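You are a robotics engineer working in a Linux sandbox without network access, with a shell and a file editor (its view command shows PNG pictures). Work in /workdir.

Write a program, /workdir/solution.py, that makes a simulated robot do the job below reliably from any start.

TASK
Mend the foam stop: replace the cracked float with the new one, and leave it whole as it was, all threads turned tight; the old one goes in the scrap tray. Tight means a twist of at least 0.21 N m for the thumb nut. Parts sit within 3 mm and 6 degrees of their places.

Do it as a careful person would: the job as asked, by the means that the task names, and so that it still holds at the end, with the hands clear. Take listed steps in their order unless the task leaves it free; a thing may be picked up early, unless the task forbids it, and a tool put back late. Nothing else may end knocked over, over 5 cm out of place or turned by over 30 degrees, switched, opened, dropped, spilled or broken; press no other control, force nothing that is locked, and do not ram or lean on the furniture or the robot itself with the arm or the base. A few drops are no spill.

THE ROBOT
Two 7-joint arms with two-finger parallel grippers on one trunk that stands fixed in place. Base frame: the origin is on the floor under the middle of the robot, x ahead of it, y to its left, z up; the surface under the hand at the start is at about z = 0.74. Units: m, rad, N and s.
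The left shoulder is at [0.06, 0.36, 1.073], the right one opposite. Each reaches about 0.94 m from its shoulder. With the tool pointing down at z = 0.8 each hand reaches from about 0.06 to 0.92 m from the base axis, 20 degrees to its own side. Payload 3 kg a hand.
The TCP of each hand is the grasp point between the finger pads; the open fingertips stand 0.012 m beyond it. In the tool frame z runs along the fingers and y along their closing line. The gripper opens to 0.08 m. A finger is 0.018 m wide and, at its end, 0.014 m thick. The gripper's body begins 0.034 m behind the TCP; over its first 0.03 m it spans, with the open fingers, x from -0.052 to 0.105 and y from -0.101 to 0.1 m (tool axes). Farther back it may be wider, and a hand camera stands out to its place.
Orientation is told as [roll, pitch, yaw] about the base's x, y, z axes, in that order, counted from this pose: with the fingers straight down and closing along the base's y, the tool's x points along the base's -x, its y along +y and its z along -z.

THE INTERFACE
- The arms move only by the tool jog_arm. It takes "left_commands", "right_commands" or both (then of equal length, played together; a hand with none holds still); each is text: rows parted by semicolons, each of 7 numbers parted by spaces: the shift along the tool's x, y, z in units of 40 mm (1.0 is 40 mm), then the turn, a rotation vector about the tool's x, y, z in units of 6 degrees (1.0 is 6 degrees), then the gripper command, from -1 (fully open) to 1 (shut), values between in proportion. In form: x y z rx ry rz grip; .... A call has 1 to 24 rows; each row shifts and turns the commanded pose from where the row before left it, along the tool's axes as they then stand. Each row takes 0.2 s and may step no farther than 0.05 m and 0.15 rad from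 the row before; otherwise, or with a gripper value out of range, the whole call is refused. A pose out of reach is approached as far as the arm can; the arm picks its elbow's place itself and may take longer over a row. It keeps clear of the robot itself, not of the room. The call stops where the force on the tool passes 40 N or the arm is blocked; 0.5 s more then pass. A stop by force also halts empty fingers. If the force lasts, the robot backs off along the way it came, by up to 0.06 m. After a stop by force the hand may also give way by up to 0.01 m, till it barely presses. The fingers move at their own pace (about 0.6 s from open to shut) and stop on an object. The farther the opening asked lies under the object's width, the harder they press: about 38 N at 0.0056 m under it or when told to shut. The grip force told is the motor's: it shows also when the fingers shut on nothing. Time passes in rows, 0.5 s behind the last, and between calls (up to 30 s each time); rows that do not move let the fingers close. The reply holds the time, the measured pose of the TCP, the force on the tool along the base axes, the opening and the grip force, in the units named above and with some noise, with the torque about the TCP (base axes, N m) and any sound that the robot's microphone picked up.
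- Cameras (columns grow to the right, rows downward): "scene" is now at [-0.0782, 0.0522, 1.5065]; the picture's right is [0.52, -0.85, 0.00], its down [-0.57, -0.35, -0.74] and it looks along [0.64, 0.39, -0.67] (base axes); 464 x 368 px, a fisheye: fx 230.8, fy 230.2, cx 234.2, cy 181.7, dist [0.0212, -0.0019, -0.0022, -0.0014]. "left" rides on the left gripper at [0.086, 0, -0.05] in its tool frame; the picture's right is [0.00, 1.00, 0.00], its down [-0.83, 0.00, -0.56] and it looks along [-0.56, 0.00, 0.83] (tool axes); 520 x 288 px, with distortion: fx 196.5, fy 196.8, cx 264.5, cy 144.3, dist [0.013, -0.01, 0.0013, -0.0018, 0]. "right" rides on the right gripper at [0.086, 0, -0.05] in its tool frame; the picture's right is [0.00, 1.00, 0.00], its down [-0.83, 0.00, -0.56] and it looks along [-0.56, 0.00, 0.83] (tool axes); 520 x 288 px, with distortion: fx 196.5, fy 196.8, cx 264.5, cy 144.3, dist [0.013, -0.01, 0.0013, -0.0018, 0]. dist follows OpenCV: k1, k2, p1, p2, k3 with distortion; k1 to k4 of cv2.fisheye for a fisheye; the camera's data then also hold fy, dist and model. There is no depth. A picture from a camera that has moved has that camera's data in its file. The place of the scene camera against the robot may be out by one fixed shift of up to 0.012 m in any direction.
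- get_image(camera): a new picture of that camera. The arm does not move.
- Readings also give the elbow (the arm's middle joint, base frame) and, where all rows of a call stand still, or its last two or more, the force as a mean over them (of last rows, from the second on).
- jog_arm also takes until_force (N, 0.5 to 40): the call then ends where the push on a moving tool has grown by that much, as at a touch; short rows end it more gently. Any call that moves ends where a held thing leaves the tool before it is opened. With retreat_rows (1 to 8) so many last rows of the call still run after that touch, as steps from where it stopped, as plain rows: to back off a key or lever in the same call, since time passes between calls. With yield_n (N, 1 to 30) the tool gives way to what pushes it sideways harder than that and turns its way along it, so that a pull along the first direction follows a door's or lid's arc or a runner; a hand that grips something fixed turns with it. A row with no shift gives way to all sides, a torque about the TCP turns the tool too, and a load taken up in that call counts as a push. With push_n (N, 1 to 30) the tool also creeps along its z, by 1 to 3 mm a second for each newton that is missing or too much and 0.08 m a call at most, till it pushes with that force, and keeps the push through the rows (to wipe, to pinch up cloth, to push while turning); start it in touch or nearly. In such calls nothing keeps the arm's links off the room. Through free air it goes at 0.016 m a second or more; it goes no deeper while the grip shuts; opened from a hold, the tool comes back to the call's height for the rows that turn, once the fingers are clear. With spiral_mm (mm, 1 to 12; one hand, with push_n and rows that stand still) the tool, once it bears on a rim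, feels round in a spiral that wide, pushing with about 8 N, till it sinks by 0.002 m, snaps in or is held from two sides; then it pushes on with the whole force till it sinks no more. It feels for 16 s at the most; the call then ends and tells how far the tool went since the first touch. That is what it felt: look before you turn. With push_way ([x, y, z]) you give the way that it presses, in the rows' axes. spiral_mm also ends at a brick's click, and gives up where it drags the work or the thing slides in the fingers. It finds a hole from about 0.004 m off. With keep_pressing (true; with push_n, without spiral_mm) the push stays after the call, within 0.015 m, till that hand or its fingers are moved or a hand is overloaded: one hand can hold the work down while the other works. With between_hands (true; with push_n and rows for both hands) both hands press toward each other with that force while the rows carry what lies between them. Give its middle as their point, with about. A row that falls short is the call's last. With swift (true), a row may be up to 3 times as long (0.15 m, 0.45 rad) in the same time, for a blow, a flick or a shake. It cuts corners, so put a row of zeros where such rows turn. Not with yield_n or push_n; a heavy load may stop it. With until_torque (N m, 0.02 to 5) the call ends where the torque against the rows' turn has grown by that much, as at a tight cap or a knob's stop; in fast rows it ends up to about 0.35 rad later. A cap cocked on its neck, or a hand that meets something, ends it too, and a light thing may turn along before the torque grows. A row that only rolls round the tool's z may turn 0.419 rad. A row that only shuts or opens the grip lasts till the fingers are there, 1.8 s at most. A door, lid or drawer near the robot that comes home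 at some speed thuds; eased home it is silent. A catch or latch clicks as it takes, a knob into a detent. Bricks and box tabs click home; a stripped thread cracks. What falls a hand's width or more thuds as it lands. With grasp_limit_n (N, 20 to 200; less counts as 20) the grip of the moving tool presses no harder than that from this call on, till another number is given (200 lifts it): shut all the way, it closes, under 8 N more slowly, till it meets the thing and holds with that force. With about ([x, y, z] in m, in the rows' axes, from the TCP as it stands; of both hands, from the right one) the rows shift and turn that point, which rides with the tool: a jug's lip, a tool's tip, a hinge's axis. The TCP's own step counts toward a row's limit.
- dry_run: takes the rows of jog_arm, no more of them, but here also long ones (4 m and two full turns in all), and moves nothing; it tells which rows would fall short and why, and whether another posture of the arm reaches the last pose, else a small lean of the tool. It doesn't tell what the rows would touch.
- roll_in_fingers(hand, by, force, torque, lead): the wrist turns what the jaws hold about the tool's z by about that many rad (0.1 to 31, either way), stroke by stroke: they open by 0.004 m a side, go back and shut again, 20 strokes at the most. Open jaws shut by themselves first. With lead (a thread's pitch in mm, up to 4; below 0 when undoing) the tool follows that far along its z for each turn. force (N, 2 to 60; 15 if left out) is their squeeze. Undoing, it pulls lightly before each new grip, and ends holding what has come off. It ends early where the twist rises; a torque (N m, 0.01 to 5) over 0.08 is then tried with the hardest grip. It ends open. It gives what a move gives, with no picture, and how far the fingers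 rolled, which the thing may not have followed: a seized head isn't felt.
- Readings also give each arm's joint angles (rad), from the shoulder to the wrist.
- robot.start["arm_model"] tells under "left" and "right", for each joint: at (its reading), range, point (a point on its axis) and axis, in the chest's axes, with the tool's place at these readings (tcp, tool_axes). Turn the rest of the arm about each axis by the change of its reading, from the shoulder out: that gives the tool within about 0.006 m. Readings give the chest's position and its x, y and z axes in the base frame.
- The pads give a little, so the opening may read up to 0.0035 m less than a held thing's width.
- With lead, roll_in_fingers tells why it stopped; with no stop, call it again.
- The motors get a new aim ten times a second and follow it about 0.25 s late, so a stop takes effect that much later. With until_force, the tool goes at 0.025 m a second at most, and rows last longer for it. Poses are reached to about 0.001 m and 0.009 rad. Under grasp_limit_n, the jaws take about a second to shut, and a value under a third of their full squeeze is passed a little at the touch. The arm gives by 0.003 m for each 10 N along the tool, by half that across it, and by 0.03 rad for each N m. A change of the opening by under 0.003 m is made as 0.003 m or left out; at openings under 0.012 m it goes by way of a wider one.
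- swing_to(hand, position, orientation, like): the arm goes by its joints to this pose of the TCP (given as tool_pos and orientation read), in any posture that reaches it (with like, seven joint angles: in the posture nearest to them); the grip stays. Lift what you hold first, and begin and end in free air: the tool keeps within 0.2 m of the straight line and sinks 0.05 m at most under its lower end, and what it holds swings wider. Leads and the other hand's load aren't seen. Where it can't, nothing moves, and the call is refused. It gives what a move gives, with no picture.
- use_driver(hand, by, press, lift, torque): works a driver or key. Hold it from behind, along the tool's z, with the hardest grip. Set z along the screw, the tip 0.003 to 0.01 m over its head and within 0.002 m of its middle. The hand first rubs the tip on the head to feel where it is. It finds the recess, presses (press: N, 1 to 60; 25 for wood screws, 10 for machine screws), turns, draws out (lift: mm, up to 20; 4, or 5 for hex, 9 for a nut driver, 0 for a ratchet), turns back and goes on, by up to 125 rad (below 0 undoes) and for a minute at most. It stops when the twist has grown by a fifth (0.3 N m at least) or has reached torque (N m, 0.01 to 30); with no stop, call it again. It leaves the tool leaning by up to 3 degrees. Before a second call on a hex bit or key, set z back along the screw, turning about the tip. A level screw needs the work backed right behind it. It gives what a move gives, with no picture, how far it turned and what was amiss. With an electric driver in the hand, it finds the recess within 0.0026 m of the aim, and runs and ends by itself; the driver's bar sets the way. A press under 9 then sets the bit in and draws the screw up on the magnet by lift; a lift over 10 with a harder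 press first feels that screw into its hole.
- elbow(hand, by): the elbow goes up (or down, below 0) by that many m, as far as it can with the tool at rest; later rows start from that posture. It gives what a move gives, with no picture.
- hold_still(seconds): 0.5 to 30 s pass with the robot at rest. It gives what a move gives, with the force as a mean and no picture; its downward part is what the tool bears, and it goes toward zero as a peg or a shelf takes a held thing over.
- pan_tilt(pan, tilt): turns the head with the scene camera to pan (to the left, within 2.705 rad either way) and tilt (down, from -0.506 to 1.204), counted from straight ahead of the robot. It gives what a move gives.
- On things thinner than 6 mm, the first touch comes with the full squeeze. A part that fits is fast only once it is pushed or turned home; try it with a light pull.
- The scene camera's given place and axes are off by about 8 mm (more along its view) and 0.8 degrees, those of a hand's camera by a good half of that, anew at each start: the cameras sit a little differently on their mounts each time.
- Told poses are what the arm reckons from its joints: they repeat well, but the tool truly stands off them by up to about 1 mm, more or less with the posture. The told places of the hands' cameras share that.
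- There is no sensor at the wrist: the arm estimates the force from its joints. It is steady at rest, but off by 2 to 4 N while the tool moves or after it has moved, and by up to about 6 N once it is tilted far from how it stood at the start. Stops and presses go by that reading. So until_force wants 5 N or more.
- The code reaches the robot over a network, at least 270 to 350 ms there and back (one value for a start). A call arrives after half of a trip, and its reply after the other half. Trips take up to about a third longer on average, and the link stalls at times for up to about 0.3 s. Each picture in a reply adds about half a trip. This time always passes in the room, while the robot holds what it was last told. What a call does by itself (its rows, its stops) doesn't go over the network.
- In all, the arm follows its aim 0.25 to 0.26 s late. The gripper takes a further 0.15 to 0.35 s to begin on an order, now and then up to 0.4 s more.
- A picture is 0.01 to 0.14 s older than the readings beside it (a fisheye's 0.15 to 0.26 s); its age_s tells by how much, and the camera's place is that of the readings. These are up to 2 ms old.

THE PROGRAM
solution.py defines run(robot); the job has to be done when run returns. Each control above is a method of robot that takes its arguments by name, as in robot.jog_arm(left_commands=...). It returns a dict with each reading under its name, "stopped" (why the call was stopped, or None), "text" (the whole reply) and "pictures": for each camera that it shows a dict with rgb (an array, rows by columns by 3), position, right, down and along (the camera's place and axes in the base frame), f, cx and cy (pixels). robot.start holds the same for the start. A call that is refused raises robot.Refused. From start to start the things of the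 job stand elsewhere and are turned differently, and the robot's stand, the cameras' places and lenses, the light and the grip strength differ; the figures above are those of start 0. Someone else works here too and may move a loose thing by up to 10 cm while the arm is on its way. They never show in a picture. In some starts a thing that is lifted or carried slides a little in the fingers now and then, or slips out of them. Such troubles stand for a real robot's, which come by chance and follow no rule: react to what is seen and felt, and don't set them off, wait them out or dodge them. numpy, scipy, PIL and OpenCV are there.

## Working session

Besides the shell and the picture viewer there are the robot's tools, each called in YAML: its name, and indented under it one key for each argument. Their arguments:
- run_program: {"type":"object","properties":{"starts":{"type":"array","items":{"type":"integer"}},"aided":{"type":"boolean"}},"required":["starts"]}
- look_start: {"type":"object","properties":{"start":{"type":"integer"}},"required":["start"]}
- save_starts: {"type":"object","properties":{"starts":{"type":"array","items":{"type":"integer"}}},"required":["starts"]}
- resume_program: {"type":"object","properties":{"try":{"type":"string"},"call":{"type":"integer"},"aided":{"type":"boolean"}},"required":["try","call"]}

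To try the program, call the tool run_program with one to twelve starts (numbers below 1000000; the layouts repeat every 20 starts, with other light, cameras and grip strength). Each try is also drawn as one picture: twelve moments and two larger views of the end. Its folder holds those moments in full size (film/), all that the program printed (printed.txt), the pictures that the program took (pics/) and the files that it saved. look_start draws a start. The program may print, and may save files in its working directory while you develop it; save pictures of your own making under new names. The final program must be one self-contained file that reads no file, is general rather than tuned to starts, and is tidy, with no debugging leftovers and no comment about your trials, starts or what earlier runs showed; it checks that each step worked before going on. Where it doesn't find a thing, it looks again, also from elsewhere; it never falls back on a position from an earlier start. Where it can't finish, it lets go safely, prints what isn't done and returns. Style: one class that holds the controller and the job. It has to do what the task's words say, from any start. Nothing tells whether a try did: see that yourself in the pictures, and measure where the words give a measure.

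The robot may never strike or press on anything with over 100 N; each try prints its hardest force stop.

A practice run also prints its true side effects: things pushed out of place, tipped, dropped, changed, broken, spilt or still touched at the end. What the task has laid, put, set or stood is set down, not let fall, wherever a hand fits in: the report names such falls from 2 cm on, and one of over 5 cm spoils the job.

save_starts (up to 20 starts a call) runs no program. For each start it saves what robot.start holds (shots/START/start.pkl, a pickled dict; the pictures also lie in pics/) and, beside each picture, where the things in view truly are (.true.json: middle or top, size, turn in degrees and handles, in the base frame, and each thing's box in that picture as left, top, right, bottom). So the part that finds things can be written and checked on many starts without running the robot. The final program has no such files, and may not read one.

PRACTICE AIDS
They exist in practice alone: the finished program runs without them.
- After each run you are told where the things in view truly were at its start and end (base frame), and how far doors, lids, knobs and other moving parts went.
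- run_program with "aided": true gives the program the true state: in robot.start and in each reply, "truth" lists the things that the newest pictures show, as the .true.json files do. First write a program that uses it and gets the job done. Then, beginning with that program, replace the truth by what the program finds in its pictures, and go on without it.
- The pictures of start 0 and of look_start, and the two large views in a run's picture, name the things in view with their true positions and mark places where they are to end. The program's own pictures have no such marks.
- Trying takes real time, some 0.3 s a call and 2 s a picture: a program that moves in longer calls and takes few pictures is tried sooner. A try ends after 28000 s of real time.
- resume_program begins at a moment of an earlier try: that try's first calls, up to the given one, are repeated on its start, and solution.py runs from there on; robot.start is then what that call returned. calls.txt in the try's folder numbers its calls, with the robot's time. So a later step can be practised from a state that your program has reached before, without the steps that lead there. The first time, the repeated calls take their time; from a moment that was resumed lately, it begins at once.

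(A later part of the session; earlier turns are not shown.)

```bash
cd /workdir; sed -n 800,1300p dev/main.py
```

```text
        self.table = np.mean([foot[2] for foot in self.rod.values()])
        for name in ("old", "tube", "head", "nut"):
            seat = self.rod["right"] + PARTS[name].seat * UP
            self.note(name, SimpleNamespace(centre=seat, axis=UP), sure=True, fitted=True)
        self.map_table(views)
        plate = np.mean([plan_view(view, 1 - 2 * view.cues["wood"], self.table + 0.004)[0] for view in views], axis=0)
        self.pipes = match_rectangle(plate, PLATE, gap(GRID, self.rod["right"]) < 0.006)[2]
        if not any(self.spot_tray(view) for view in views[::-1]):
            self.search(self.spot_tray, "scrap tray", foot)
        self.note("new", best_fit(self.spot(view, "new") for view in views))
        return True

    # Handling parts

    def grasps(self, name, to_fit):
        """Postures for taking a part from where it rests. A part that is to be fitted is best taken as it is
        fitted; failing that, so that it can be set down upright, or nearer to that, or at least elsewhere."""
        kind, part = PARTS[name], self.parts[name]
        on_rod = gap(part.centre, self.rod["right"]) < 0.015
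        floor = max(part.centre[2] - half_height(name, part.axis), self.table)
        upright, yaws = part.axis[2] > 0.95, None
        if abs(part.axis[2]) < 0.95:
            quarters = np.arange(0, 4, 1 if kind.half < 0.03 else 2)
            yaws = np.add.outer(heading(part.axis) + quarters * np.pi / 2, [0, -0.2, 0.2, -0.4, 0.4]).ravel()
        goal = self.tray.centre if name == "old" else self.rod["right"]
        postures = []
        for hand in SIDE:
            self.jaws[hand] = min(2 * kind.radius + (0.02 if yaws is None else 0.03), 0.08)
            far = ((gap(goal, SHOULDER[hand]) - 0.5) / 0.33) ** 4 + 0.3 * (hand == "left")
            for tilt in [kind.tilt] if on_rod else (0, TILT / 2, TILT, BACK_TILT):
                point = part.centre + kind.rise * upright * UP
                point[2] = max(point[2], floor + (0.019 if tilt else 0.015))
                if part.fitted:
                    point[:2] = self.rod[hand][:2]
                for cost, _, pose in self.postures(hand, point, tilt, yaws=yaws, cost=far):
                    axis = part.axis @ tool_axes(pose)
                    if upright:
                        cost += 5 * (tilt != kind.tilt) if to_fit else abs(tilt)
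                    else:
                        cost += 5 * abs(axis[1]) + 8 * (name != "old" and righting_tilt(name, tilt, axis)[1] is None)
                    postures.append((cost, hand, pose))
        return postures

    def approach(self, name, to_fit):
        """Brings a hand's open fingers around the part, and returns that hand."""
        kind = PARTS[name]
        for _ in range(5):
            planned = self.parts[name]
            try:
                hand, pose = self.choose(self.grasps(name, to_fit), f"the {kind.label}")
            except RuntimeError:
                self.forget(name)
                raise
            self.travel(hand, self.hover(hand, pose))
            if planned.fitted:
                break
            self.confirm(hand, name)
            part = self.parts[name]
            if np.linalg.norm(part.centre - planned.centre) < 0.005 and part.axis @ planned.axis > 0.99:
                pose = shifted(pose, part.centre - planned.centre)
                break
        else:
            raise RuntimeError(f"the {kind.label} does not stay in one place")
        self.jog(hand, np.r_[pose[:2], self.aim[hand][2], pose[3:]], 0.01)
        for _ in range(2):
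            self.lower(hand, self.aim[hand][2] - pose[2], 0.005)
            if self.aim[hand][2] < pose[2] + 0.002:
                break
        if self.aim[hand][2] > pose[2] + 0.005:
            raise RuntimeError(f"something is in the way to the {kind.label}")
        if not planned.fitted:
            expected = self.parts[name].centre
            self.confirm(hand, name)
            offset = (self.parts[name].centre - expected) * [1, 1, 0]
            if np.linalg.norm(offset) > 0.005:
                raise RuntimeError(f"the {kind.label} has moved")
            if np.linalg.norm(offset) > 0.0015:
                self.jog(hand, shifted(self.aim[hand], offset), 0.003, until_force=6)
        return hand

    def unscrew(self, hand):
        for _ in range(6):
            stopped = self.command(hand, "roll_in_fingers", hand=hand, by=-31, force=35, lead=-PITCH_MM)
            if "come off" in (stopped or ""):
                return
        raise RuntimeError("the thumb nut does not come off its thread")

    def pick(self, name, to_fit):
        hand = self.approach(name, to_fit)
        kind, part, pose = PARTS[name], self.parts[name], self.measured(hand)
        centre = (part.centre - pose[:3]) @ tool_axes(pose) * [1, 0, 1]
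        if name == "nut" and gap(part.centre, self.rod[hand]) < 0.005 and part.centre[2] < self.table + ROD_TOP + 0.006:
            self.note(name, part, sure=True)
            self.unscrew(hand)
            centre = kind.rise * UP
        self.set_jaws(hand, 0)
        self.parts[name] = None
        width, axis = self.state[f"{hand}_opening"], part.axis @ tool_axes(pose)
        endwise = abs(axis[1]) > 0.7
        if abs(width + 0.001 - 2 * (kind.half if endwise else kind.radius)) > 0.005:
            raise RuntimeError(f"the fingers have not got the {kind.label}")
        self.held = SimpleNamespace(hand=hand, name=name, width=width, centre=centre,
                                    axis=unit(axis * ([0, 1, 0] if endwise else [1, 0, 1])))
        self.rise(hand)
        self.inspect()

    def release(self):
        """Lets go of the part where it is, draws the hand away and looks how the part has come to rest."""
        hand, name, width = self.held.hand, self.held.name, self.held.width
        centre, axis = self.load()
        upright = (abs(axis[2]) if PARTS[name].reversible else axis[2]) > 0.96
        self.held = None
        self.note(name, SimpleNamespace(centre=centre, axis=UP if upright else axis), sure=upright)
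        self.set_jaws(hand, width + 0.015)
        self.rise(hand)
        self.confirm(hand, name)

    def resting_postures(self, place, tilt, cost=0.0):
        """Postures in which the held part rests on `place`."""
        held = self.held
        axis = tool_axes(np.array([0, 0, 0, 0, tilt, 0])) @ held.axis
        return self.postures(held.hand, place + half_height(held.name, axis) * UP, tilt, held.centre, cost=cost)

    def set_down(self, floor):
        """Lowers the held part till it rests at the height `floor`, and lets go."""
        hand, name = self.held.hand, self.held.name

        def height():
            centre, axis = self.load()
            return centre[2] - half_height(name, axis) - floor

        for _ in range(3):
            touched = self.lower(hand, max(height(), 0) + 0.008, 0.003)
            self.inspect()
            if touched and height() < 0.006:
                return self.release()
        raise RuntimeError(f"something is in the way under the {PARTS[name].label}")

    def put_aside(self):
        """Sets the held part down on a bare place, as near to upright as its grip allows."""
        held = self.held
        tilt, _ = righting_tilt(held.name, self.aim[held.hand][4], held.axis)
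        postures = [posture for cost, spot in self.free_spots(held.hand)
                    for posture in self.resting_postures(spot, tilt, cost)]
        hand, pose = self.choose(postures, f"a free place for the {PARTS[held.name].label}")
        self.travel(hand, self.hover(hand, pose))
        self.inspect()
        self.set_down(self.table)

    def put_in_tray(self):
        """Sets the held part down in the tray, whose place is looked at before and after. The part may
        lean a little when it is let go, which keeps the hand clear of the tray's rim."""
        held = self.held
        tray = self.search(self.spot_tray, "scrap tray", self.tray.centre)
        tilt, _ = righting_tilt(held.name, self.aim[held.hand][4], held.axis)
        postures = [posture for lean in (0, 0.2) for x in (0, -0.02, 0.02) for posture in self.resting_postures(
            tray.centre + tray.axes @ [x, 0, TRAY_FLOOR], tilt - lean, 20 * abs(x) + 2 * lean)]
        try:
            hand, pose = self.choose(postures, "the scrap tray")
        except RuntimeError:
            return self.put_aside()
        self.travel(hand, self.hover(hand, pose))
        self.inspect()
        self.set_down(self.table + TRAY_FLOOR)
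        self.search(self.spot_tray, "scrap tray", tray.centre)

    def put_on_rod(self):
        """Lowers the held part over the rod into its seat, feeling for the way in where it bears on a rim."""
        held, kind = self.held, PARTS[self.held.name]
        tilt, quarters = righting_tilt(held.name, self.aim[held.hand][4], held.axis)
        if quarters != 0 or abs(tilt - kind.tilt) > 0.1:
            return self.put_aside()
        seat = self.rod[held.hand] + self.loose_seat(held.name) * UP
        hand, pose = self.choose(self.postures(held.hand, seat, tilt, held.centre), "the rod")
        self.travel(hand, self.hover(hand, pose))
        self.inspect()
        pose[4], _ = righting_tilt(held.name, tilt, held.axis)
        pose[:3] = seat - tool_axes(pose) @ held.centre
        self.jog(hand, self.hover(hand, pose), 0.01)
        for feel in (False, False, True, False, True, False):
            if feel:
                self.command(hand, "jog_arm", **self.rows(hand, np.array([self.aim[hand]] * 3)), push_n=8, spiral_mm=4,
                             push_way=[float(value) for value in -tool_axes(self.aim[hand])[2]])
            else:
                self.lower(hand, self.load()[0][2] - seat[2] + 0.005, 0.003)
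            self.inspect()
            if self.load()[0][2] < seat[2] + 0.0033:
                return self.release()
        raise RuntimeError(f"the {kind.label} does not go onto its seat")

    @staticmethod
    def loose_seat(name):
        """The height to which a part sinks on the rod by itself."""
        return PARTS[name].seat + THREAD * (name == "nut")

    def is_aside(self, name):
        part = self.parts[name]
        return part.axis[2] > 0.98 and gap(part.centre, self.rod["right"]) > 0.1 and not self.in_tray(name, -0.02)

    def in_tray(self, name, margin=0.012):
        offset = (self.parts[name].centre - self.tray.centre) @ self.tray.axes
        return np.all(np.abs(offset[:2]) < np.array(TRAY) / 2 - margin) and offset[2] < TRAY_HEIGHT + 0.005

    def is_on_rod(self, name):
        part = self.parts[name]
        return (gap(part.centre, self.rod["right"]) < 0.005 and part.axis[2] > 0.99
                and part.centre[2] < self.table + self.loose_seat(name) + 0.004)

    def recover(self):
        """Gets the hands back into free air after a step has gone wrong."""
        self.failures += [self.chosen] if self.chosen else []
        for hand in SIDE:
            if self.jaws[hand] == 0 and not (self.held and self.held.hand == hand):
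                self.set_jaws(hand, max(self.state[f"{hand}_opening"] + 0.015, 0.045))
                self.command(hand, "hold_still", seconds=2)
            self.rise(hand)

    def persist(self, step):
        """Repeats a step till it tells that it is done, recovering from whatever goes wrong in it."""
        troubled = False
        for _ in range(14):
            try:
                if troubled:
                    troubled = False
                    self.recover()
                if step():
                    return
            except RuntimeError as trouble:
                print(f"Trying again: {trouble}.")
                troubled = True
        raise RuntimeError("a step has gone wrong too often")

    def bring(self, name, put, arrived, to_fit=False):
        """Tells whether `arrived` holds for where the part is seen. If not, takes it and moves it on by `put`."""
        if not self.held:
            if not self.parts[name]:
                near = self.last_place.get(name, self.rod["right"])
                self.note(name, self.search(lambda view: self.spot(view, name), PARTS[name].label, near))
            if arrived(name):
                return True
            self.pick(name, to_fit)
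        put()
        return False

    # The job

    def take_off(self, name):
        return self.bring(name, self.put_aside, self.is_aside)

    def refit(self, name):
        done = self.bring(name, self.put_on_rod, self.is_on_rod, to_fit=True)
        if done:
            self.note(name, self.parts[name], sure=True, fitted=True)
        return done

    def twists(self, hand, count):
        """Turns the hand on, the way that tightens, in small steps; returns the twist read after each."""
        readings = []
        for _ in range(count):
            self.jog(hand, self.aim[hand] - [0, 0, 0, 0, 0, 0.08], 1, 0.03, until_torque=0.6)
            readings.append(self.state[f"{hand}_ft_torque"][2])
        return readings

    def nip_up(self, hand):
        """Turns the nut on with the hardest grip; returns the twist that it stood, over that of the empty hand."""
        pose = self.aim[hand].copy()
        pose[5] = heading(pose[:2] - SHOULDER[hand]) - 0.6 * SIDE[hand] + 0.3
        self.move(hand, pose)
        self.set_jaws(hand, 0, force=200)
        loaded = sorted(self.twists(hand, 5))[2:]
        self.set_jaws(hand, 0.05)
        return np.mean(loaded) - np.mean(self.twists(hand, 3))

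    def tighten(self):
        """Runs the nut down its thread, and checks that it is home and stands the twist asked for."""
        kind = PARTS["nut"]
        hand = self.approach("nut", True)
        for _ in range(5):
            if self.command(hand, "roll_in_fingers", hand=hand, by=31, force=15, lead=PITCH_MM, torque=0.3):
                break
        twist = self.nip_up(hand)
        self.rise(hand)
        view = self.look(hand)
        nut = best_fit((self.fit_resting(view, "nut", self.rod[hand] + height * UP, UP)
                        for height in (kind.seat, kind.seat + THREAD)), kind.plain)
        if not nut:
            raise RuntimeError("the thumb nut is not seen on the rod")
        self.note("nut", nut, sure=True, fitted=True)
        return twist > TIGHT and nut.centre[2] < self.rod[hand][2] + kind.seat + 0.002

    def clear_hands(self):
        """Sets down what is still held, and takes both hands away."""
        try:
            self.recover()
            if self.held:
                self.put_aside()
        except (RuntimeError, self.robot.Refused) as trouble:
            print(f"While letting go: {trouble}.")
        if self.held:
            hand, self.held = self.held.hand, None
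            self.lower(hand, self.aim[hand][2] - self.table, 0.004)
            self.set_jaws(hand, 0.08)
            self.rise(hand)
        for hand in sorted(SIDE, key=lambda hand: self.aim[hand][2]) if self.rod else ():
            self.park(hand)

    def run(self):
        steps = [
            ("finding the things", self.survey),
            ("taking off the nut", lambda: self.take_off("nut")),
            ("taking off the head", lambda: self.take_off("head")),
            ("taking off the tube", lambda: self.take_off("tube")),
            ("scrapping the cracked float", lambda: self.bring("old", self.put_in_tray, self.in_tray)),
            ("fitting the new float", lambda: self.refit("new")),
            ("refitting the tube", lambda: self.refit("tube")),
            ("refitting the head", lambda: self.refit("head")),
            ("refitting the nut", lambda: self.refit("nut")),
            ("tightening the nut", self.tighten),
        ]
        troubles = (RuntimeError, LookupError, self.robot.Refused)
        try:
            while steps:
                self.persist(steps[0][1])
                steps.pop(0)
            print("The foam stop is mended, and the cracked float lies in the scrap tray.")
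        except troubles as trouble:
            print(f"Stopped: {trouble}. Not done: {', '.join(title for title, _ in steps)}.")
        try:
            self.clear_hands()
        except troubles as trouble:
            print(f"The hands are not clear: {trouble}.")


def run(robot):
    FoamStopJob(robot).run()
```

```bash
cd /workdir/dev; cat off.py; echo ------; cat t23.py; echo ------; cat t19.py; echo -----; cat t20.py; echo -----; cat t13.py; echo ----; cat wrap.py; echo ----; cat fault2.py; cat build.sh; cat ed.py; cat log.sh
```

```text
import sys; sys.path.insert(0,'/workdir/dev')
from io_ import load,truth
import glob,json,time,pickle
from main import *
import main
np.set_printoptions(precision=4,suppress=True,linewidth=220)
CAM=np.array([[0,1,0],[-0.8280,0,-0.5607],[-0.5607,0,0.8280]])
def V(f,opening=0.08):
    p=load(f); A=np.array([p['right'],p['down'],p['along']]); tool=A.T@CAM
    tcp=p['position']-tool@np.array([0.086,0,-0.05])
    pose=np.r_[tcp,Rotation.from_matrix(tool*[-1,1,-1]).as_euler('xyz')]
    v=make_view(p,pose,opening); v.rgb=p['rgb']; return v
def draw(view,items,size=300,margin=12):
    allp=[];F=[]
    for name,c,a in items:
        fr=frame_of(a); local,across,px,w,_=find_edges(view,name,c,fr,2)
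        m=project(view,c+local@fr.T); allp.append(m); F.append((m,px,w))
    allp=np.concatenate(allp); allp=allp[allp[:,0]>-500]
    if not len(allp): allp=np.array([[0,0],[520,288]])
    mid=(allp.min(0)+allp.max(0))/2; half=(allp.max(0)-allp.min(0)).max()/2+margin; s=size/(2*half)
    M=np.array([[s,0,size/2-s*mid[0]],[0,s,size/2-s*mid[1]]])
    im=cv2.warpAffine(view.rgb,M,(size,size),flags=cv2.INTER_CUBIC)
    for m,px,w in F:
        for a,b,k in zip(m,px,w):
            cv2.circle(im,tuple(int(q) for q in np.round(M@[*a,1])),1,(0,255,0) if k>0.4 and np.linalg.norm(a-b)<1 else (255,0,0),-1)
    return im
def mont(ims,cols,out='/workdir/pics/a.png'):
    h,w=ims[0].shape[:2]; M=np.zeros((h*((len(ims)+cols-1)//cols),w*cols,3),np.uint8)
    for i,im in enumerate(ims): M[(i//cols)*h:(i//cols+1)*h,(i%cols)*w:(i%cols+1)*w]=im
    cv2.imwrite(out,M[:,:,::-1])
def job(i=0):
    return FoamStopJob(SimpleNamespace(start=pickle.load(open(f'/workdir/shots/{i%20}/start.pkl','rb'))))
def mapim(j,T=None):
    im=np.zeros(GRID.shape[:2]+(3,),np.uint8); im[...,1]=np.clip(j.wood_room*1500,0,255); im[...,0]=(j.tall_room<=0)*200; im[...,2]=j.surface*90
    px=lambda p:(int((p[1]+0.7)/CELL),int((p[0]-0.12)/CELL))
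    if T:
        for n,t in T.items():
            if 'centre' not in t: continue
            c=np.array(t['centre']); R=turn(np.radians(t['yaw'])*UP); s=np.array(t['size'])/2
            cv2.polylines(im,[np.array([px(c+R@(s*[a,b,0])) for a,b in ((1,1),(-1,1),(-1,-1),(1,-1))])],True,(255,255,255),1)
    if j.rod:
        for o in j.obstacles(): cv2.circle(im,px(o),max(1,int(o[3]/CELL)),(255,255,0),1)
    return im[::-1,::-1]
def J(run,k):
    j=job(0); d=pickle.load(open(f'/workdir/runs/{run}/step{k}.pkl','rb')); d.pop('n'); vars(j).update(d); j.run_=run; return j
def W(j,pic,opening=0.08):
    v=V(f'/workdir/runs/{j.run_}/pics/{pic}.png',opening); return remount(v,j.mount[pic.split('_')[1]])
def big(im,s=300): return cv2.resize(im,(s,s))
def looks(run):
    return pickle.load(open(f'/workdir/runs/{run}/data.pkl','rb'))[1]
def LV(l):
    p={**l['pic'],'rgb':cv2.imdecode(l['pic']['rgb'],1)}
    v=remount(make_view(p,l['pose'],l['opening']),l['mount']); v.rgb=p['rgb']; return v
def runs(pat): return sorted(x.split('/')[-2] for x in glob.glob(f'/workdir/runs/{pat}/data.pkl'))
------
from off import *
ims=[]
L=looks('020_start70'); j=J('020_start70',6)
for i,l in enumerate(L):
    if l['n'] in (132,190,367):
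        v=LV(l); c=np.array(l['truth']['new']['centre']); f=j.fit_resting(v,'new',c,UP); print(l['n'],f)
        ims+=[v.rgb,np.repeat((v.cues['new']*255).astype(np.uint8)[...,None],3,2),cv2.resize(draw(v,[('new',c,UP)]),(520,288))]
L=looks('020_start68'); j=J('020_start68',9)
for i,l in enumerate(L):
    if l['n'] in (360,366,369):
        v=LV(l); c=np.array(l['truth']['nut']['centre']); f=j.fit_resting(v,'nut',c,-UP); g=j.fit_resting(v,'nut',c,UP); print(l['n'],f,g)
        ims+=[v.rgb,cv2.resize(draw(v,[('nut',f.centre,f.axis)]),(520,288)),cv2.resize(draw(v,[('nut',g.centre,g.axis)]),(520,288))]
mont(ims,3)
j=J('020_start68',6); print({k:p and p.centre for k,p in j.parts.items()}, j.tray.centre)
------
# collect candidate fits with per-point data
from off import *
part=int(sys.argv[1]); out=[]
def detail(v,name,f):
    fr=frame_of(f.axis); eye=(v.eye-f.centre)@fr
    if np.linalg.norm(eye)<0.045: return None
    local,outward,tangent,outline=edge_points(name,eye,v.focal[0])
    l2,across,px,w,_=find_edges(v,name,f.centre,fr,2)
    pts=f.centre+local@fr.T; p,seen=in_sight(v,pts)
    length=np.linalg.norm(project(v,pts+1e-4*tangent@fr.T)-p,axis=1)+1e-6; length=np.minimum(length/length.mean(),2)
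    miss=np.sum((p-px)*across,axis=1)
    return dict(ang=np.arctan2(across[:,1],across[:,0]).astype('f2'),outline=outline,seen=seen,length=length.astype('f2'),hit=(w/length*np.exp(-0.5*(miss/0.8)**2)).astype('f2'))
for run in (runs('019_*')+runs('016_*'))[part::2]:
    L=looks(run); js={}
    for i,l in enumerate(L):
        if l['step']<2 or l['held'] or (run<'019' and i%4) or (i%2 and l['pose'][2]<0.9): continue
        if l['step'] not in js: js[l['step']]=J(run,l['step'])
        j=js[l['step']]; v=LV(l)
        for name in PARTS:
            t=l['truth'].get(name)
            if not t: continue
            c=np.array(t['centre'])
            j.parts={n:SimpleNamespace(centre=np.array(l['truth'][n]['centre']),axis=UP) if n in l['truth'] and n!=name else None for n in PARTS}
            log=[]; fr=j.fit_resting
            j.fit_resting=lambda *a:(log.append(fr(*a)),log[-1])[1]
            j.spot(v,name); del j.fit_resting
            vis=bool(in_sight(v,c+circle(PARTS[name].radius,0,8))[1].all())
            fits=[dict(c=f.centre,a=f.axis,s=f.score,d=detail(v,name,f)) for f in log if f.score>0.2]
            out.append(dict(run=run,i=i,name=name,t=t,vis=vis,dist=np.linalg.norm(c-v.eye),onrod=gap(c,j.rod['right'])<0.01,fits=fits,foot=j.rod['right']))
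    pickle.dump(out,open(f'/workdir/dev/cand{part}.pkl','wb'))
-----
from off import *
D=pickle.load(open('cand0.pkl','rb'))+pickle.load(open('cand1.pkl','rb'))
def sect(d,n,only=False,fold=False):
    a=d['ang'].astype(float); L=d['length'].astype(float)*(d['outline'] if only else 1); h=d['hit'].astype(float)
    k=((a%(2*np.pi))/(2*np.pi)*n).astype(int)%n
    tot=np.bincount(k,L,n); return (np.bincount(k,L*h,n)/np.maximum(tot,1e-9))[tot>0]
def kern(d,kappa,only=False):
    a=d['ang'].astype(float); L=d['length'].astype(float)*(d['outline'] if only else 1); h=d['hit'].astype(float)
    K=np.maximum(np.cos(a[None]-np.arange(8)[:,None]*np.pi/4),0)**kappa*L
    return K@h/np.maximum(K.sum(1),1e-9)
V={'now':lambda f:f['s'],
 'k4 mean':lambda f:kern(f['d'],4).mean(),
 'k4 out':lambda f:kern(f['d'],4,True).mean(),
 'k4 sqrt':lambda f:np.sqrt(kern(f['d'],4)).mean()**2,
 'k4 low':lambda f:np.sort(kern(f['d'],4))[:4].mean(),
 'k8 low':lambda f:np.sort(kern(f['d'],8))[:4].mean(),
 'k8 low6':lambda f:np.sort(kern(f['d'],8))[:6].mean(),
 'k4 outlow':lambda f:np.sort(kern(f['d'],4,True))[:4].mean(),
}
for name in PARTS:
    print(name)
    for vn,fn in V.items():
        T=[];F=[]
        for r in D:
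            if r['name']!=name: continue
            c=np.array(r['t']['centre']); fs=[f for f in r['fits'] if f['d']]
            if r['vis'] and not r['onrod'] and 0.13<r['dist']<0.36 and c[2]>0.7: T.append(max([fn(f) for f in fs if gap(f['c'],c)<0.006]+[0]))
            F.append(max([fn(f) for f in fs if gap(f['c'],c)>0.03]+[0]))
        T=np.sort(T);F=np.sort(F)[::-1]; T0=T[T>0]
        print(f'  {vn:10s} n {len(T)} none {np.sum(T==0)} true low',np.percentile(T0,[2,5,10,25,50]).round(2),'false top',F[[0,1,2,4,9,19]].round(2))
-----
# scores of fits from the true pose
from off import *
import collections
R=collections.defaultdict(list)
rng=np.random.default_rng(0)
for run in runs(sys.argv[1]):
    L=looks(run); j=J(run,2)
    for i,l in enumerate(L):
        if l['step']<2: continue
        v=None
        for name in PARTS:
            t=l['truth'].get(name)
            if not t or t['tilt']>3: continue
            c=np.array(t['centre'])
            v=v or LV(l)
            held=l['held'] and l['held']['name']==name
            if not in_sight(v,c[None]+PARTS[name].half*UP)[1][0] or np.linalg.norm(c-v.eye)>0.4: continue
            onrod=gap(c,j.rod['right'])<0.01
            if onrod and not held and l['step'] not in {'new':[6],'tube':[7],'head':[8],'nut':[9,10],'old':[5]}[name]: continue
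            if l['held'] and not held: continue
            d=np.linalg.norm(c-v.eye)
            f=fit_part(v,name,c+rng.normal(0,0.001,3)*[1,1,0]+(j.rod[l['hand']][2]-0.74)*UP,UP,(0.01,0.01,0.003,0.01,0.01,0.01)) if held else j.fit_resting(v,name,c+rng.normal(0,0.001,3)*[1,1,0]+(j.table-0.74)*UP,UP)
            k='held' if held else ('rod' if onrod else 'table')+('_grip' if np.linalg.norm(c-v.tcp)<0.035 else '_near' if d<0.22 else '_far')
            R[name,k].append((f.score,*(1000*(f.centre-c)),run,i))
for k in sorted(R):
    A=np.array([r[:4] for r in R[k]]); o=np.argsort(A[:,0])
    print('%-5s %-11s n=%3d score pct0/10/50'%(*k,len(A)),np.percentile(A[:,0],[0,10,50]).round(2),'xy rms %.1f max %.1f z mean %.1f sd %.1f'%(np.sqrt((A[:,1:3]**2).sum(1).mean()),np.hypot(A[:,1],A[:,2]).max(),A[:,3].mean(),A[:,3].std()),[(R[k][i][4][-2:],R[k][i][5]) for i in o[:3]])
pickle.dump(dict(R),open('/tmp/R.pkl','wb'))
----


# ---- development wrapper (not part of the final program)
import time as _time
np.set_printoptions(precision=4, suppress=True, linewidth=220)
_TN = {v.label: k for k, v in PARTS.items()}


_ARM = []; _LOOKS = []


class _Spy:
    def __init__(self, robot):
        self._r = robot; self.start = robot.start; self.Refused = robot.Refused; self.n = 0; self.truth = {}; self.t = 0; self.npic = 0
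        self._upd(robot.start)
    def _upd(self, r):
        self.t = r.get('time_s', self.t)
        for t in r.get('truth') or []:
            if 'centre' in t: self.truth[_TN.get(t['name'], t['name'])] = t
    def __getattr__(self, k):
        f = getattr(self._r, k)
        def g(**kw):
            self.n += 1
            if self.n > 1500: raise SystemError('too many calls')
            r = f(**kw); self._upd(r)
            if 'right_elbow' in r: _ARM.append({k2: r[k2] for k2 in r if k2.endswith(('elbow', 'angles', 'tool_pos', 'orientation'))})
            if k == 'dry_run':
                if 'fall short' in r['text']: print('   dry', r['text'][:200].replace('\n', ' '))
            elif r.get('stopped') and 'as much as was asked' not in r['stopped']: print(f'   [{self.n} t={self.t:.0f}] {k} stopped: {r["stopped"]}')
            return r
        return g


def _err(j, name, centre):
    t = j.robot.truth.get(name)
    return '' if t is None else f' err(mm) {np.round(1000 * (centre - np.array(t["centre"])), 1)} tilt {t.get("tilt")} yaw {t.get("yaw")}'


def _trace(name, after=None):
    f = getattr(FoamStopJob, name)
    def g(self, *a, **k):
        args = ' '.join(str(x) for x in a if isinstance(x, (str, bool)))
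        if not after: print(f'[{self.robot.n} t={self.robot.t:.0f}] {name} {args}')
        r = f(self, *a, **k)
        if after: print(f'[{self.robot.n} t={self.robot.t:.0f}]   {name} {args}: {after(self, r, *a)}')
        return r
    setattr(FoamStopJob, name, g)


def _part(j, name):
    p = j.parts[name]
    return 'None' if not p else f'{p.centre} ax {p.axis} sure {p.sure}' + _err(j, name, p.centre)


_bf = best_fit
_last = [None, None]
def best_fit(fits, least=FAINT):
    fits = list(fits); r = _bf(fits, least)
    _last[1] = _last[0]; _last[0] = round(max([f.score for f in fits if f] + [0]), 2)
    return r


for _n in ('pick', 'put_aside', 'put_in_tray', 'put_on_rod', 'tighten', 'recover', 'clear_hands', 'search', 'unscrew', 'release'): _trace(_n)
_trace('confirm', lambda j, r, hand, name: f'sc {_last[0]} ' + _part(j, name))
_trace('inspect', lambda j, r: f'{j.held.name} sc {_last[1]} {_last[0]} c {1000 * j.held.centre} ax {j.held.axis}' + _err(j, j.held.name, j.load()[0]))
_trace('calibrate', lambda j, r, hand: f'{len(r)} views mount {j.mount[hand]} rod {j.rod[hand]}' + _err(j, 'nut', j.rod[hand] + 0.153 * UP))
_trace('survey', lambda j, r: f'table {j.table:.4f} pipes {np.degrees(j.pipes):.0f} new {_last[0]} {_part(j, "new")}')
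_trace('spot_tray', lambda j, r, v: 'None' if not r else f'{r.centre} {np.degrees(heading(r.axes[:, 0])):.0f}' + _err(j, 'scrap tray', r.centre))
_trace('choose', lambda j, r, ps, purpose: f'{r[0]} {r[1]} cost {[round(float(p[0]), 2) for p in ps if p[2] is r[1]]} of {len(ps)}')
_trace('nip_up', lambda j, r, hand: f'{r:.3f}')
_trace('lower', lambda j, r, hand, d, s: f'by {d:.4f} touched {r} z {j.aim[hand][2]:.4f} F {j.state[hand + "_ft_force"]}')


_look = FoamStopJob.look
def _look2(self, hand):
    n0 = len(_PICS); v = _look(self, hand)
    _LOOKS.append(dict(n=self.robot.n, hand=hand, pic=_PICS.pop(), pose=self.measured(hand), opening=v.opening, mount=self.mount[hand], truth=dict(self.robot.truth), held=self.held and dict(vars(self.held)), step=self._k))
    return v
FoamStopJob.look = _look2
_PICS = []; _mv = make_view
def make_view(p, *a):
    _PICS.append({**p, 'rgb': cv2.imencode('.png', p['rgb'])[1]}); return _mv(p, *a)

RESUME = None
import pickle as _pk


def _step(name):
    f = getattr(FoamStopJob, name)
    def g(self, *a):
        if getattr(self, '_in', False): return f(self, *a)
        self._k = getattr(self, '_k', 0) + 1
        if RESUME and self._k < RESUME[1]: return
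        if RESUME and self._k == RESUME[1]:
            d = _pk.load(open(f'/workdir/runs/{RESUME[0]}/step{self._k}.pkl', 'rb')); self.robot.n = d.pop('n'); vars(self).update(d); self.last_place.update({n: p.centre for n, p in self.parts.items() if p})
        print(f'=== step {self._k} at call {self.robot.n}')
        _pk.dump({**{k: v for k, v in vars(self).items() if k not in ('robot', 'state')}, 'n': self.robot.n}, open(f'step{self._k}.pkl', 'wb'))
        self._in = True
        try: return f(self, *a)
        finally: self._in = False
    setattr(FoamStopJob, name, g)


_step('persist')


def run(robot):
    try:
        FoamStopJob(_Spy(robot)).run()
    except Exception:
        import traceback; print(traceback.format_exc())
    _pk.dump((_ARM, _LOOKS), open('data.pkl', 'wb'))
    print('\n' * 3000)
----


# ---- practice only: lays parts down the wrong way, to exercise the recovery
PLAN = None
_rod = FoamStopJob.put_on_rod
def _faulty(self):
    global PLAN, _rng
    if PLAN is None:
        _rng = np.random.default_rng(int(1e4 * abs(self.robot.start['left_tool_pos'][0] + 7 * self.robot.start['right_tool_pos'][1])) + SEED)
        PLAN = {k for k in STEPS if _rng.random() < CHANCE}
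        print('PLAN', PLAN)
    if self._k in PLAN:
        PLAN.remove(self._k); h = self.held; hand = h.hand
        tilt = -0.45 if self.aim[hand][4] > 0.4 else _rng.choice([1.15, 1.35])
        ps = []
        for cost, spot in self.free_spots(hand):
            for p in self.resting_postures(spot, tilt, cost + _rng.random()):
                p[2][2] = max(p[2][2] + 0.003, self.table + (0.02 if tilt < 0 else 0.04 if tilt < 1.2 else 0.058)); ps.append(p)
        hand, pose = self.choose(ps, 'fault'); self.travel(hand, self.hover(hand, pose))
        self.lower(hand, self.aim[hand][2] - pose[2], 0.004)
        print(f'FAULT lay {h.name} at {self.aim[hand]}')
        self.held = None; self.set_jaws(hand, 0.08); self.rise(hand); self.held = h
        self.set_jaws(hand, 0)
    return _rod(self)
FoamStopJob.put_on_rod = _faulty
SEED, STEPS, CHANCE = 0, range(6, 10), 0.8
#!/bin/sh
cd /workdir; cat dev/main.py dev/wrap.py "$@" > solution.py; python -c "import ast;ast.parse(open('solution.py').read())"
class Ed:
    def __init__(s,p='/workdir/dev/main.py'): s.p=p; s.s=open(p).read()
    def rep(s,a,b):
        assert s.s.count(a)==1,(s.s.count(a),a)
        s.s=s.s.replace(a,b)
    def method(s,name,new,indent='    '):
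        import re
        m=re.search(r'^'+indent+r'def '+name+r'\(.*?(?=^\n+(?:'+indent+r'(?:def |@|# )|def |class |# ))',s.s,re.S|re.M)
        assert m,name
        s.s=s.s[:m.start()]+new+s.s[m.end():]
    def save(s): open(s.p,'w').write(s.s)
#!/bin/sh
grep -v '^$' /workdir/runs/$1/printed.txt | grep -v 'a view of the nut' | cut -c1-${2:-200}
```

```bash
cd /workdir; ls runs | tail -60; du -sh runs; df -h . | tail -1
```

```text
002_start4
003_start4
004_start4
005_start4
006_start4
007_start4
008_start4
009_start4
010_start4
011_start21
011_start23
011_start25
011_start26
011_start27
011_start28
011_start29
011_start32
012_start4
013_start4
014_start40
015_start40
015_start41
015_start43
015_start45
016_start40
016_start42
016_start43
016_start44
016_start45
016_start46
016_start47
016_start48
016_start49
016_start50
016_start51
016_start52
017_start50
018_start50
019_start60
019_start61
019_start62
019_start63
019_start64
019_start65
020_start66
020_start67
020_start68
020_start69
020_start70
020_start71
1.6G	runs
/dev/vda        252G  3.0G   79G   4% /
```

```bash
cd /workdir/dev; python t23.py
```

```text
132 namespace(centre=array([0.6749, 0.2245, 0.7591]), axis=array([0.0003, 0.0001, 1.    ]), score=np.float64(0.3305245794559069))
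190 namespace(centre=array([0.6748, 0.2247, 0.7591]), axis=array([ 0.0004, -0.    ,  1.    ]), score=np.float64(0.29385688671907245))
367 namespace(centre=array([0.675 , 0.2236, 0.759 ]), axis=array([-0.0001, -0.    ,  1.    ]), score=np.float64(0.3075587257069498))
360 namespace(centre=array([0.4555, 0.08  , 0.75  ]), axis=array([ 0.    , -0.0005, -1.    ]), score=np.float64(0.7723364000999118)) namespace(centre=array([0.4557, 0.0805, 0.75  ]), axis=array([-0.    ,  0.0004,  1.    ]), score=np.float64(0.9190457998895489))
366 namespace(centre=array([0.4549, 0.0812, 0.7502]), axis=array([ 0.0019,  0.0009, -1.    ]), score=np.float64(0.6372251266120766)) namespace(centre=array([0.4524, 0.0795, 0.7497]), axis=array([-0.0004, -0.0002,  1.    ]), score=np.float64(0.6058546280838382))
369 namespace(centre=array([0.4549, 0.0815, 0.7495]), axis=array([ 0.0005,  0.0006, -1.    ]), score=np.float64(0.3542851048408155)) namespace(centre=array([0.4499, 0.0785, 0.7497]), axis=array([0.0007, 0.0001, 1.    ]), score=np.float64(0.330438299647233))
{'nut': array([0.4767, 0.1605, 0.7494]), 'head': array([0.541 , 0.2654, 0.7529]), 'tube': array([ 0.4145, -0.0495,  0.7811]), 'old': array([ 0.6926, -0.0589,  0.7624]), 'new': array([0.5148, 0.0317, 0.7582])} [ 0.696  -0.058   0.7393]
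```

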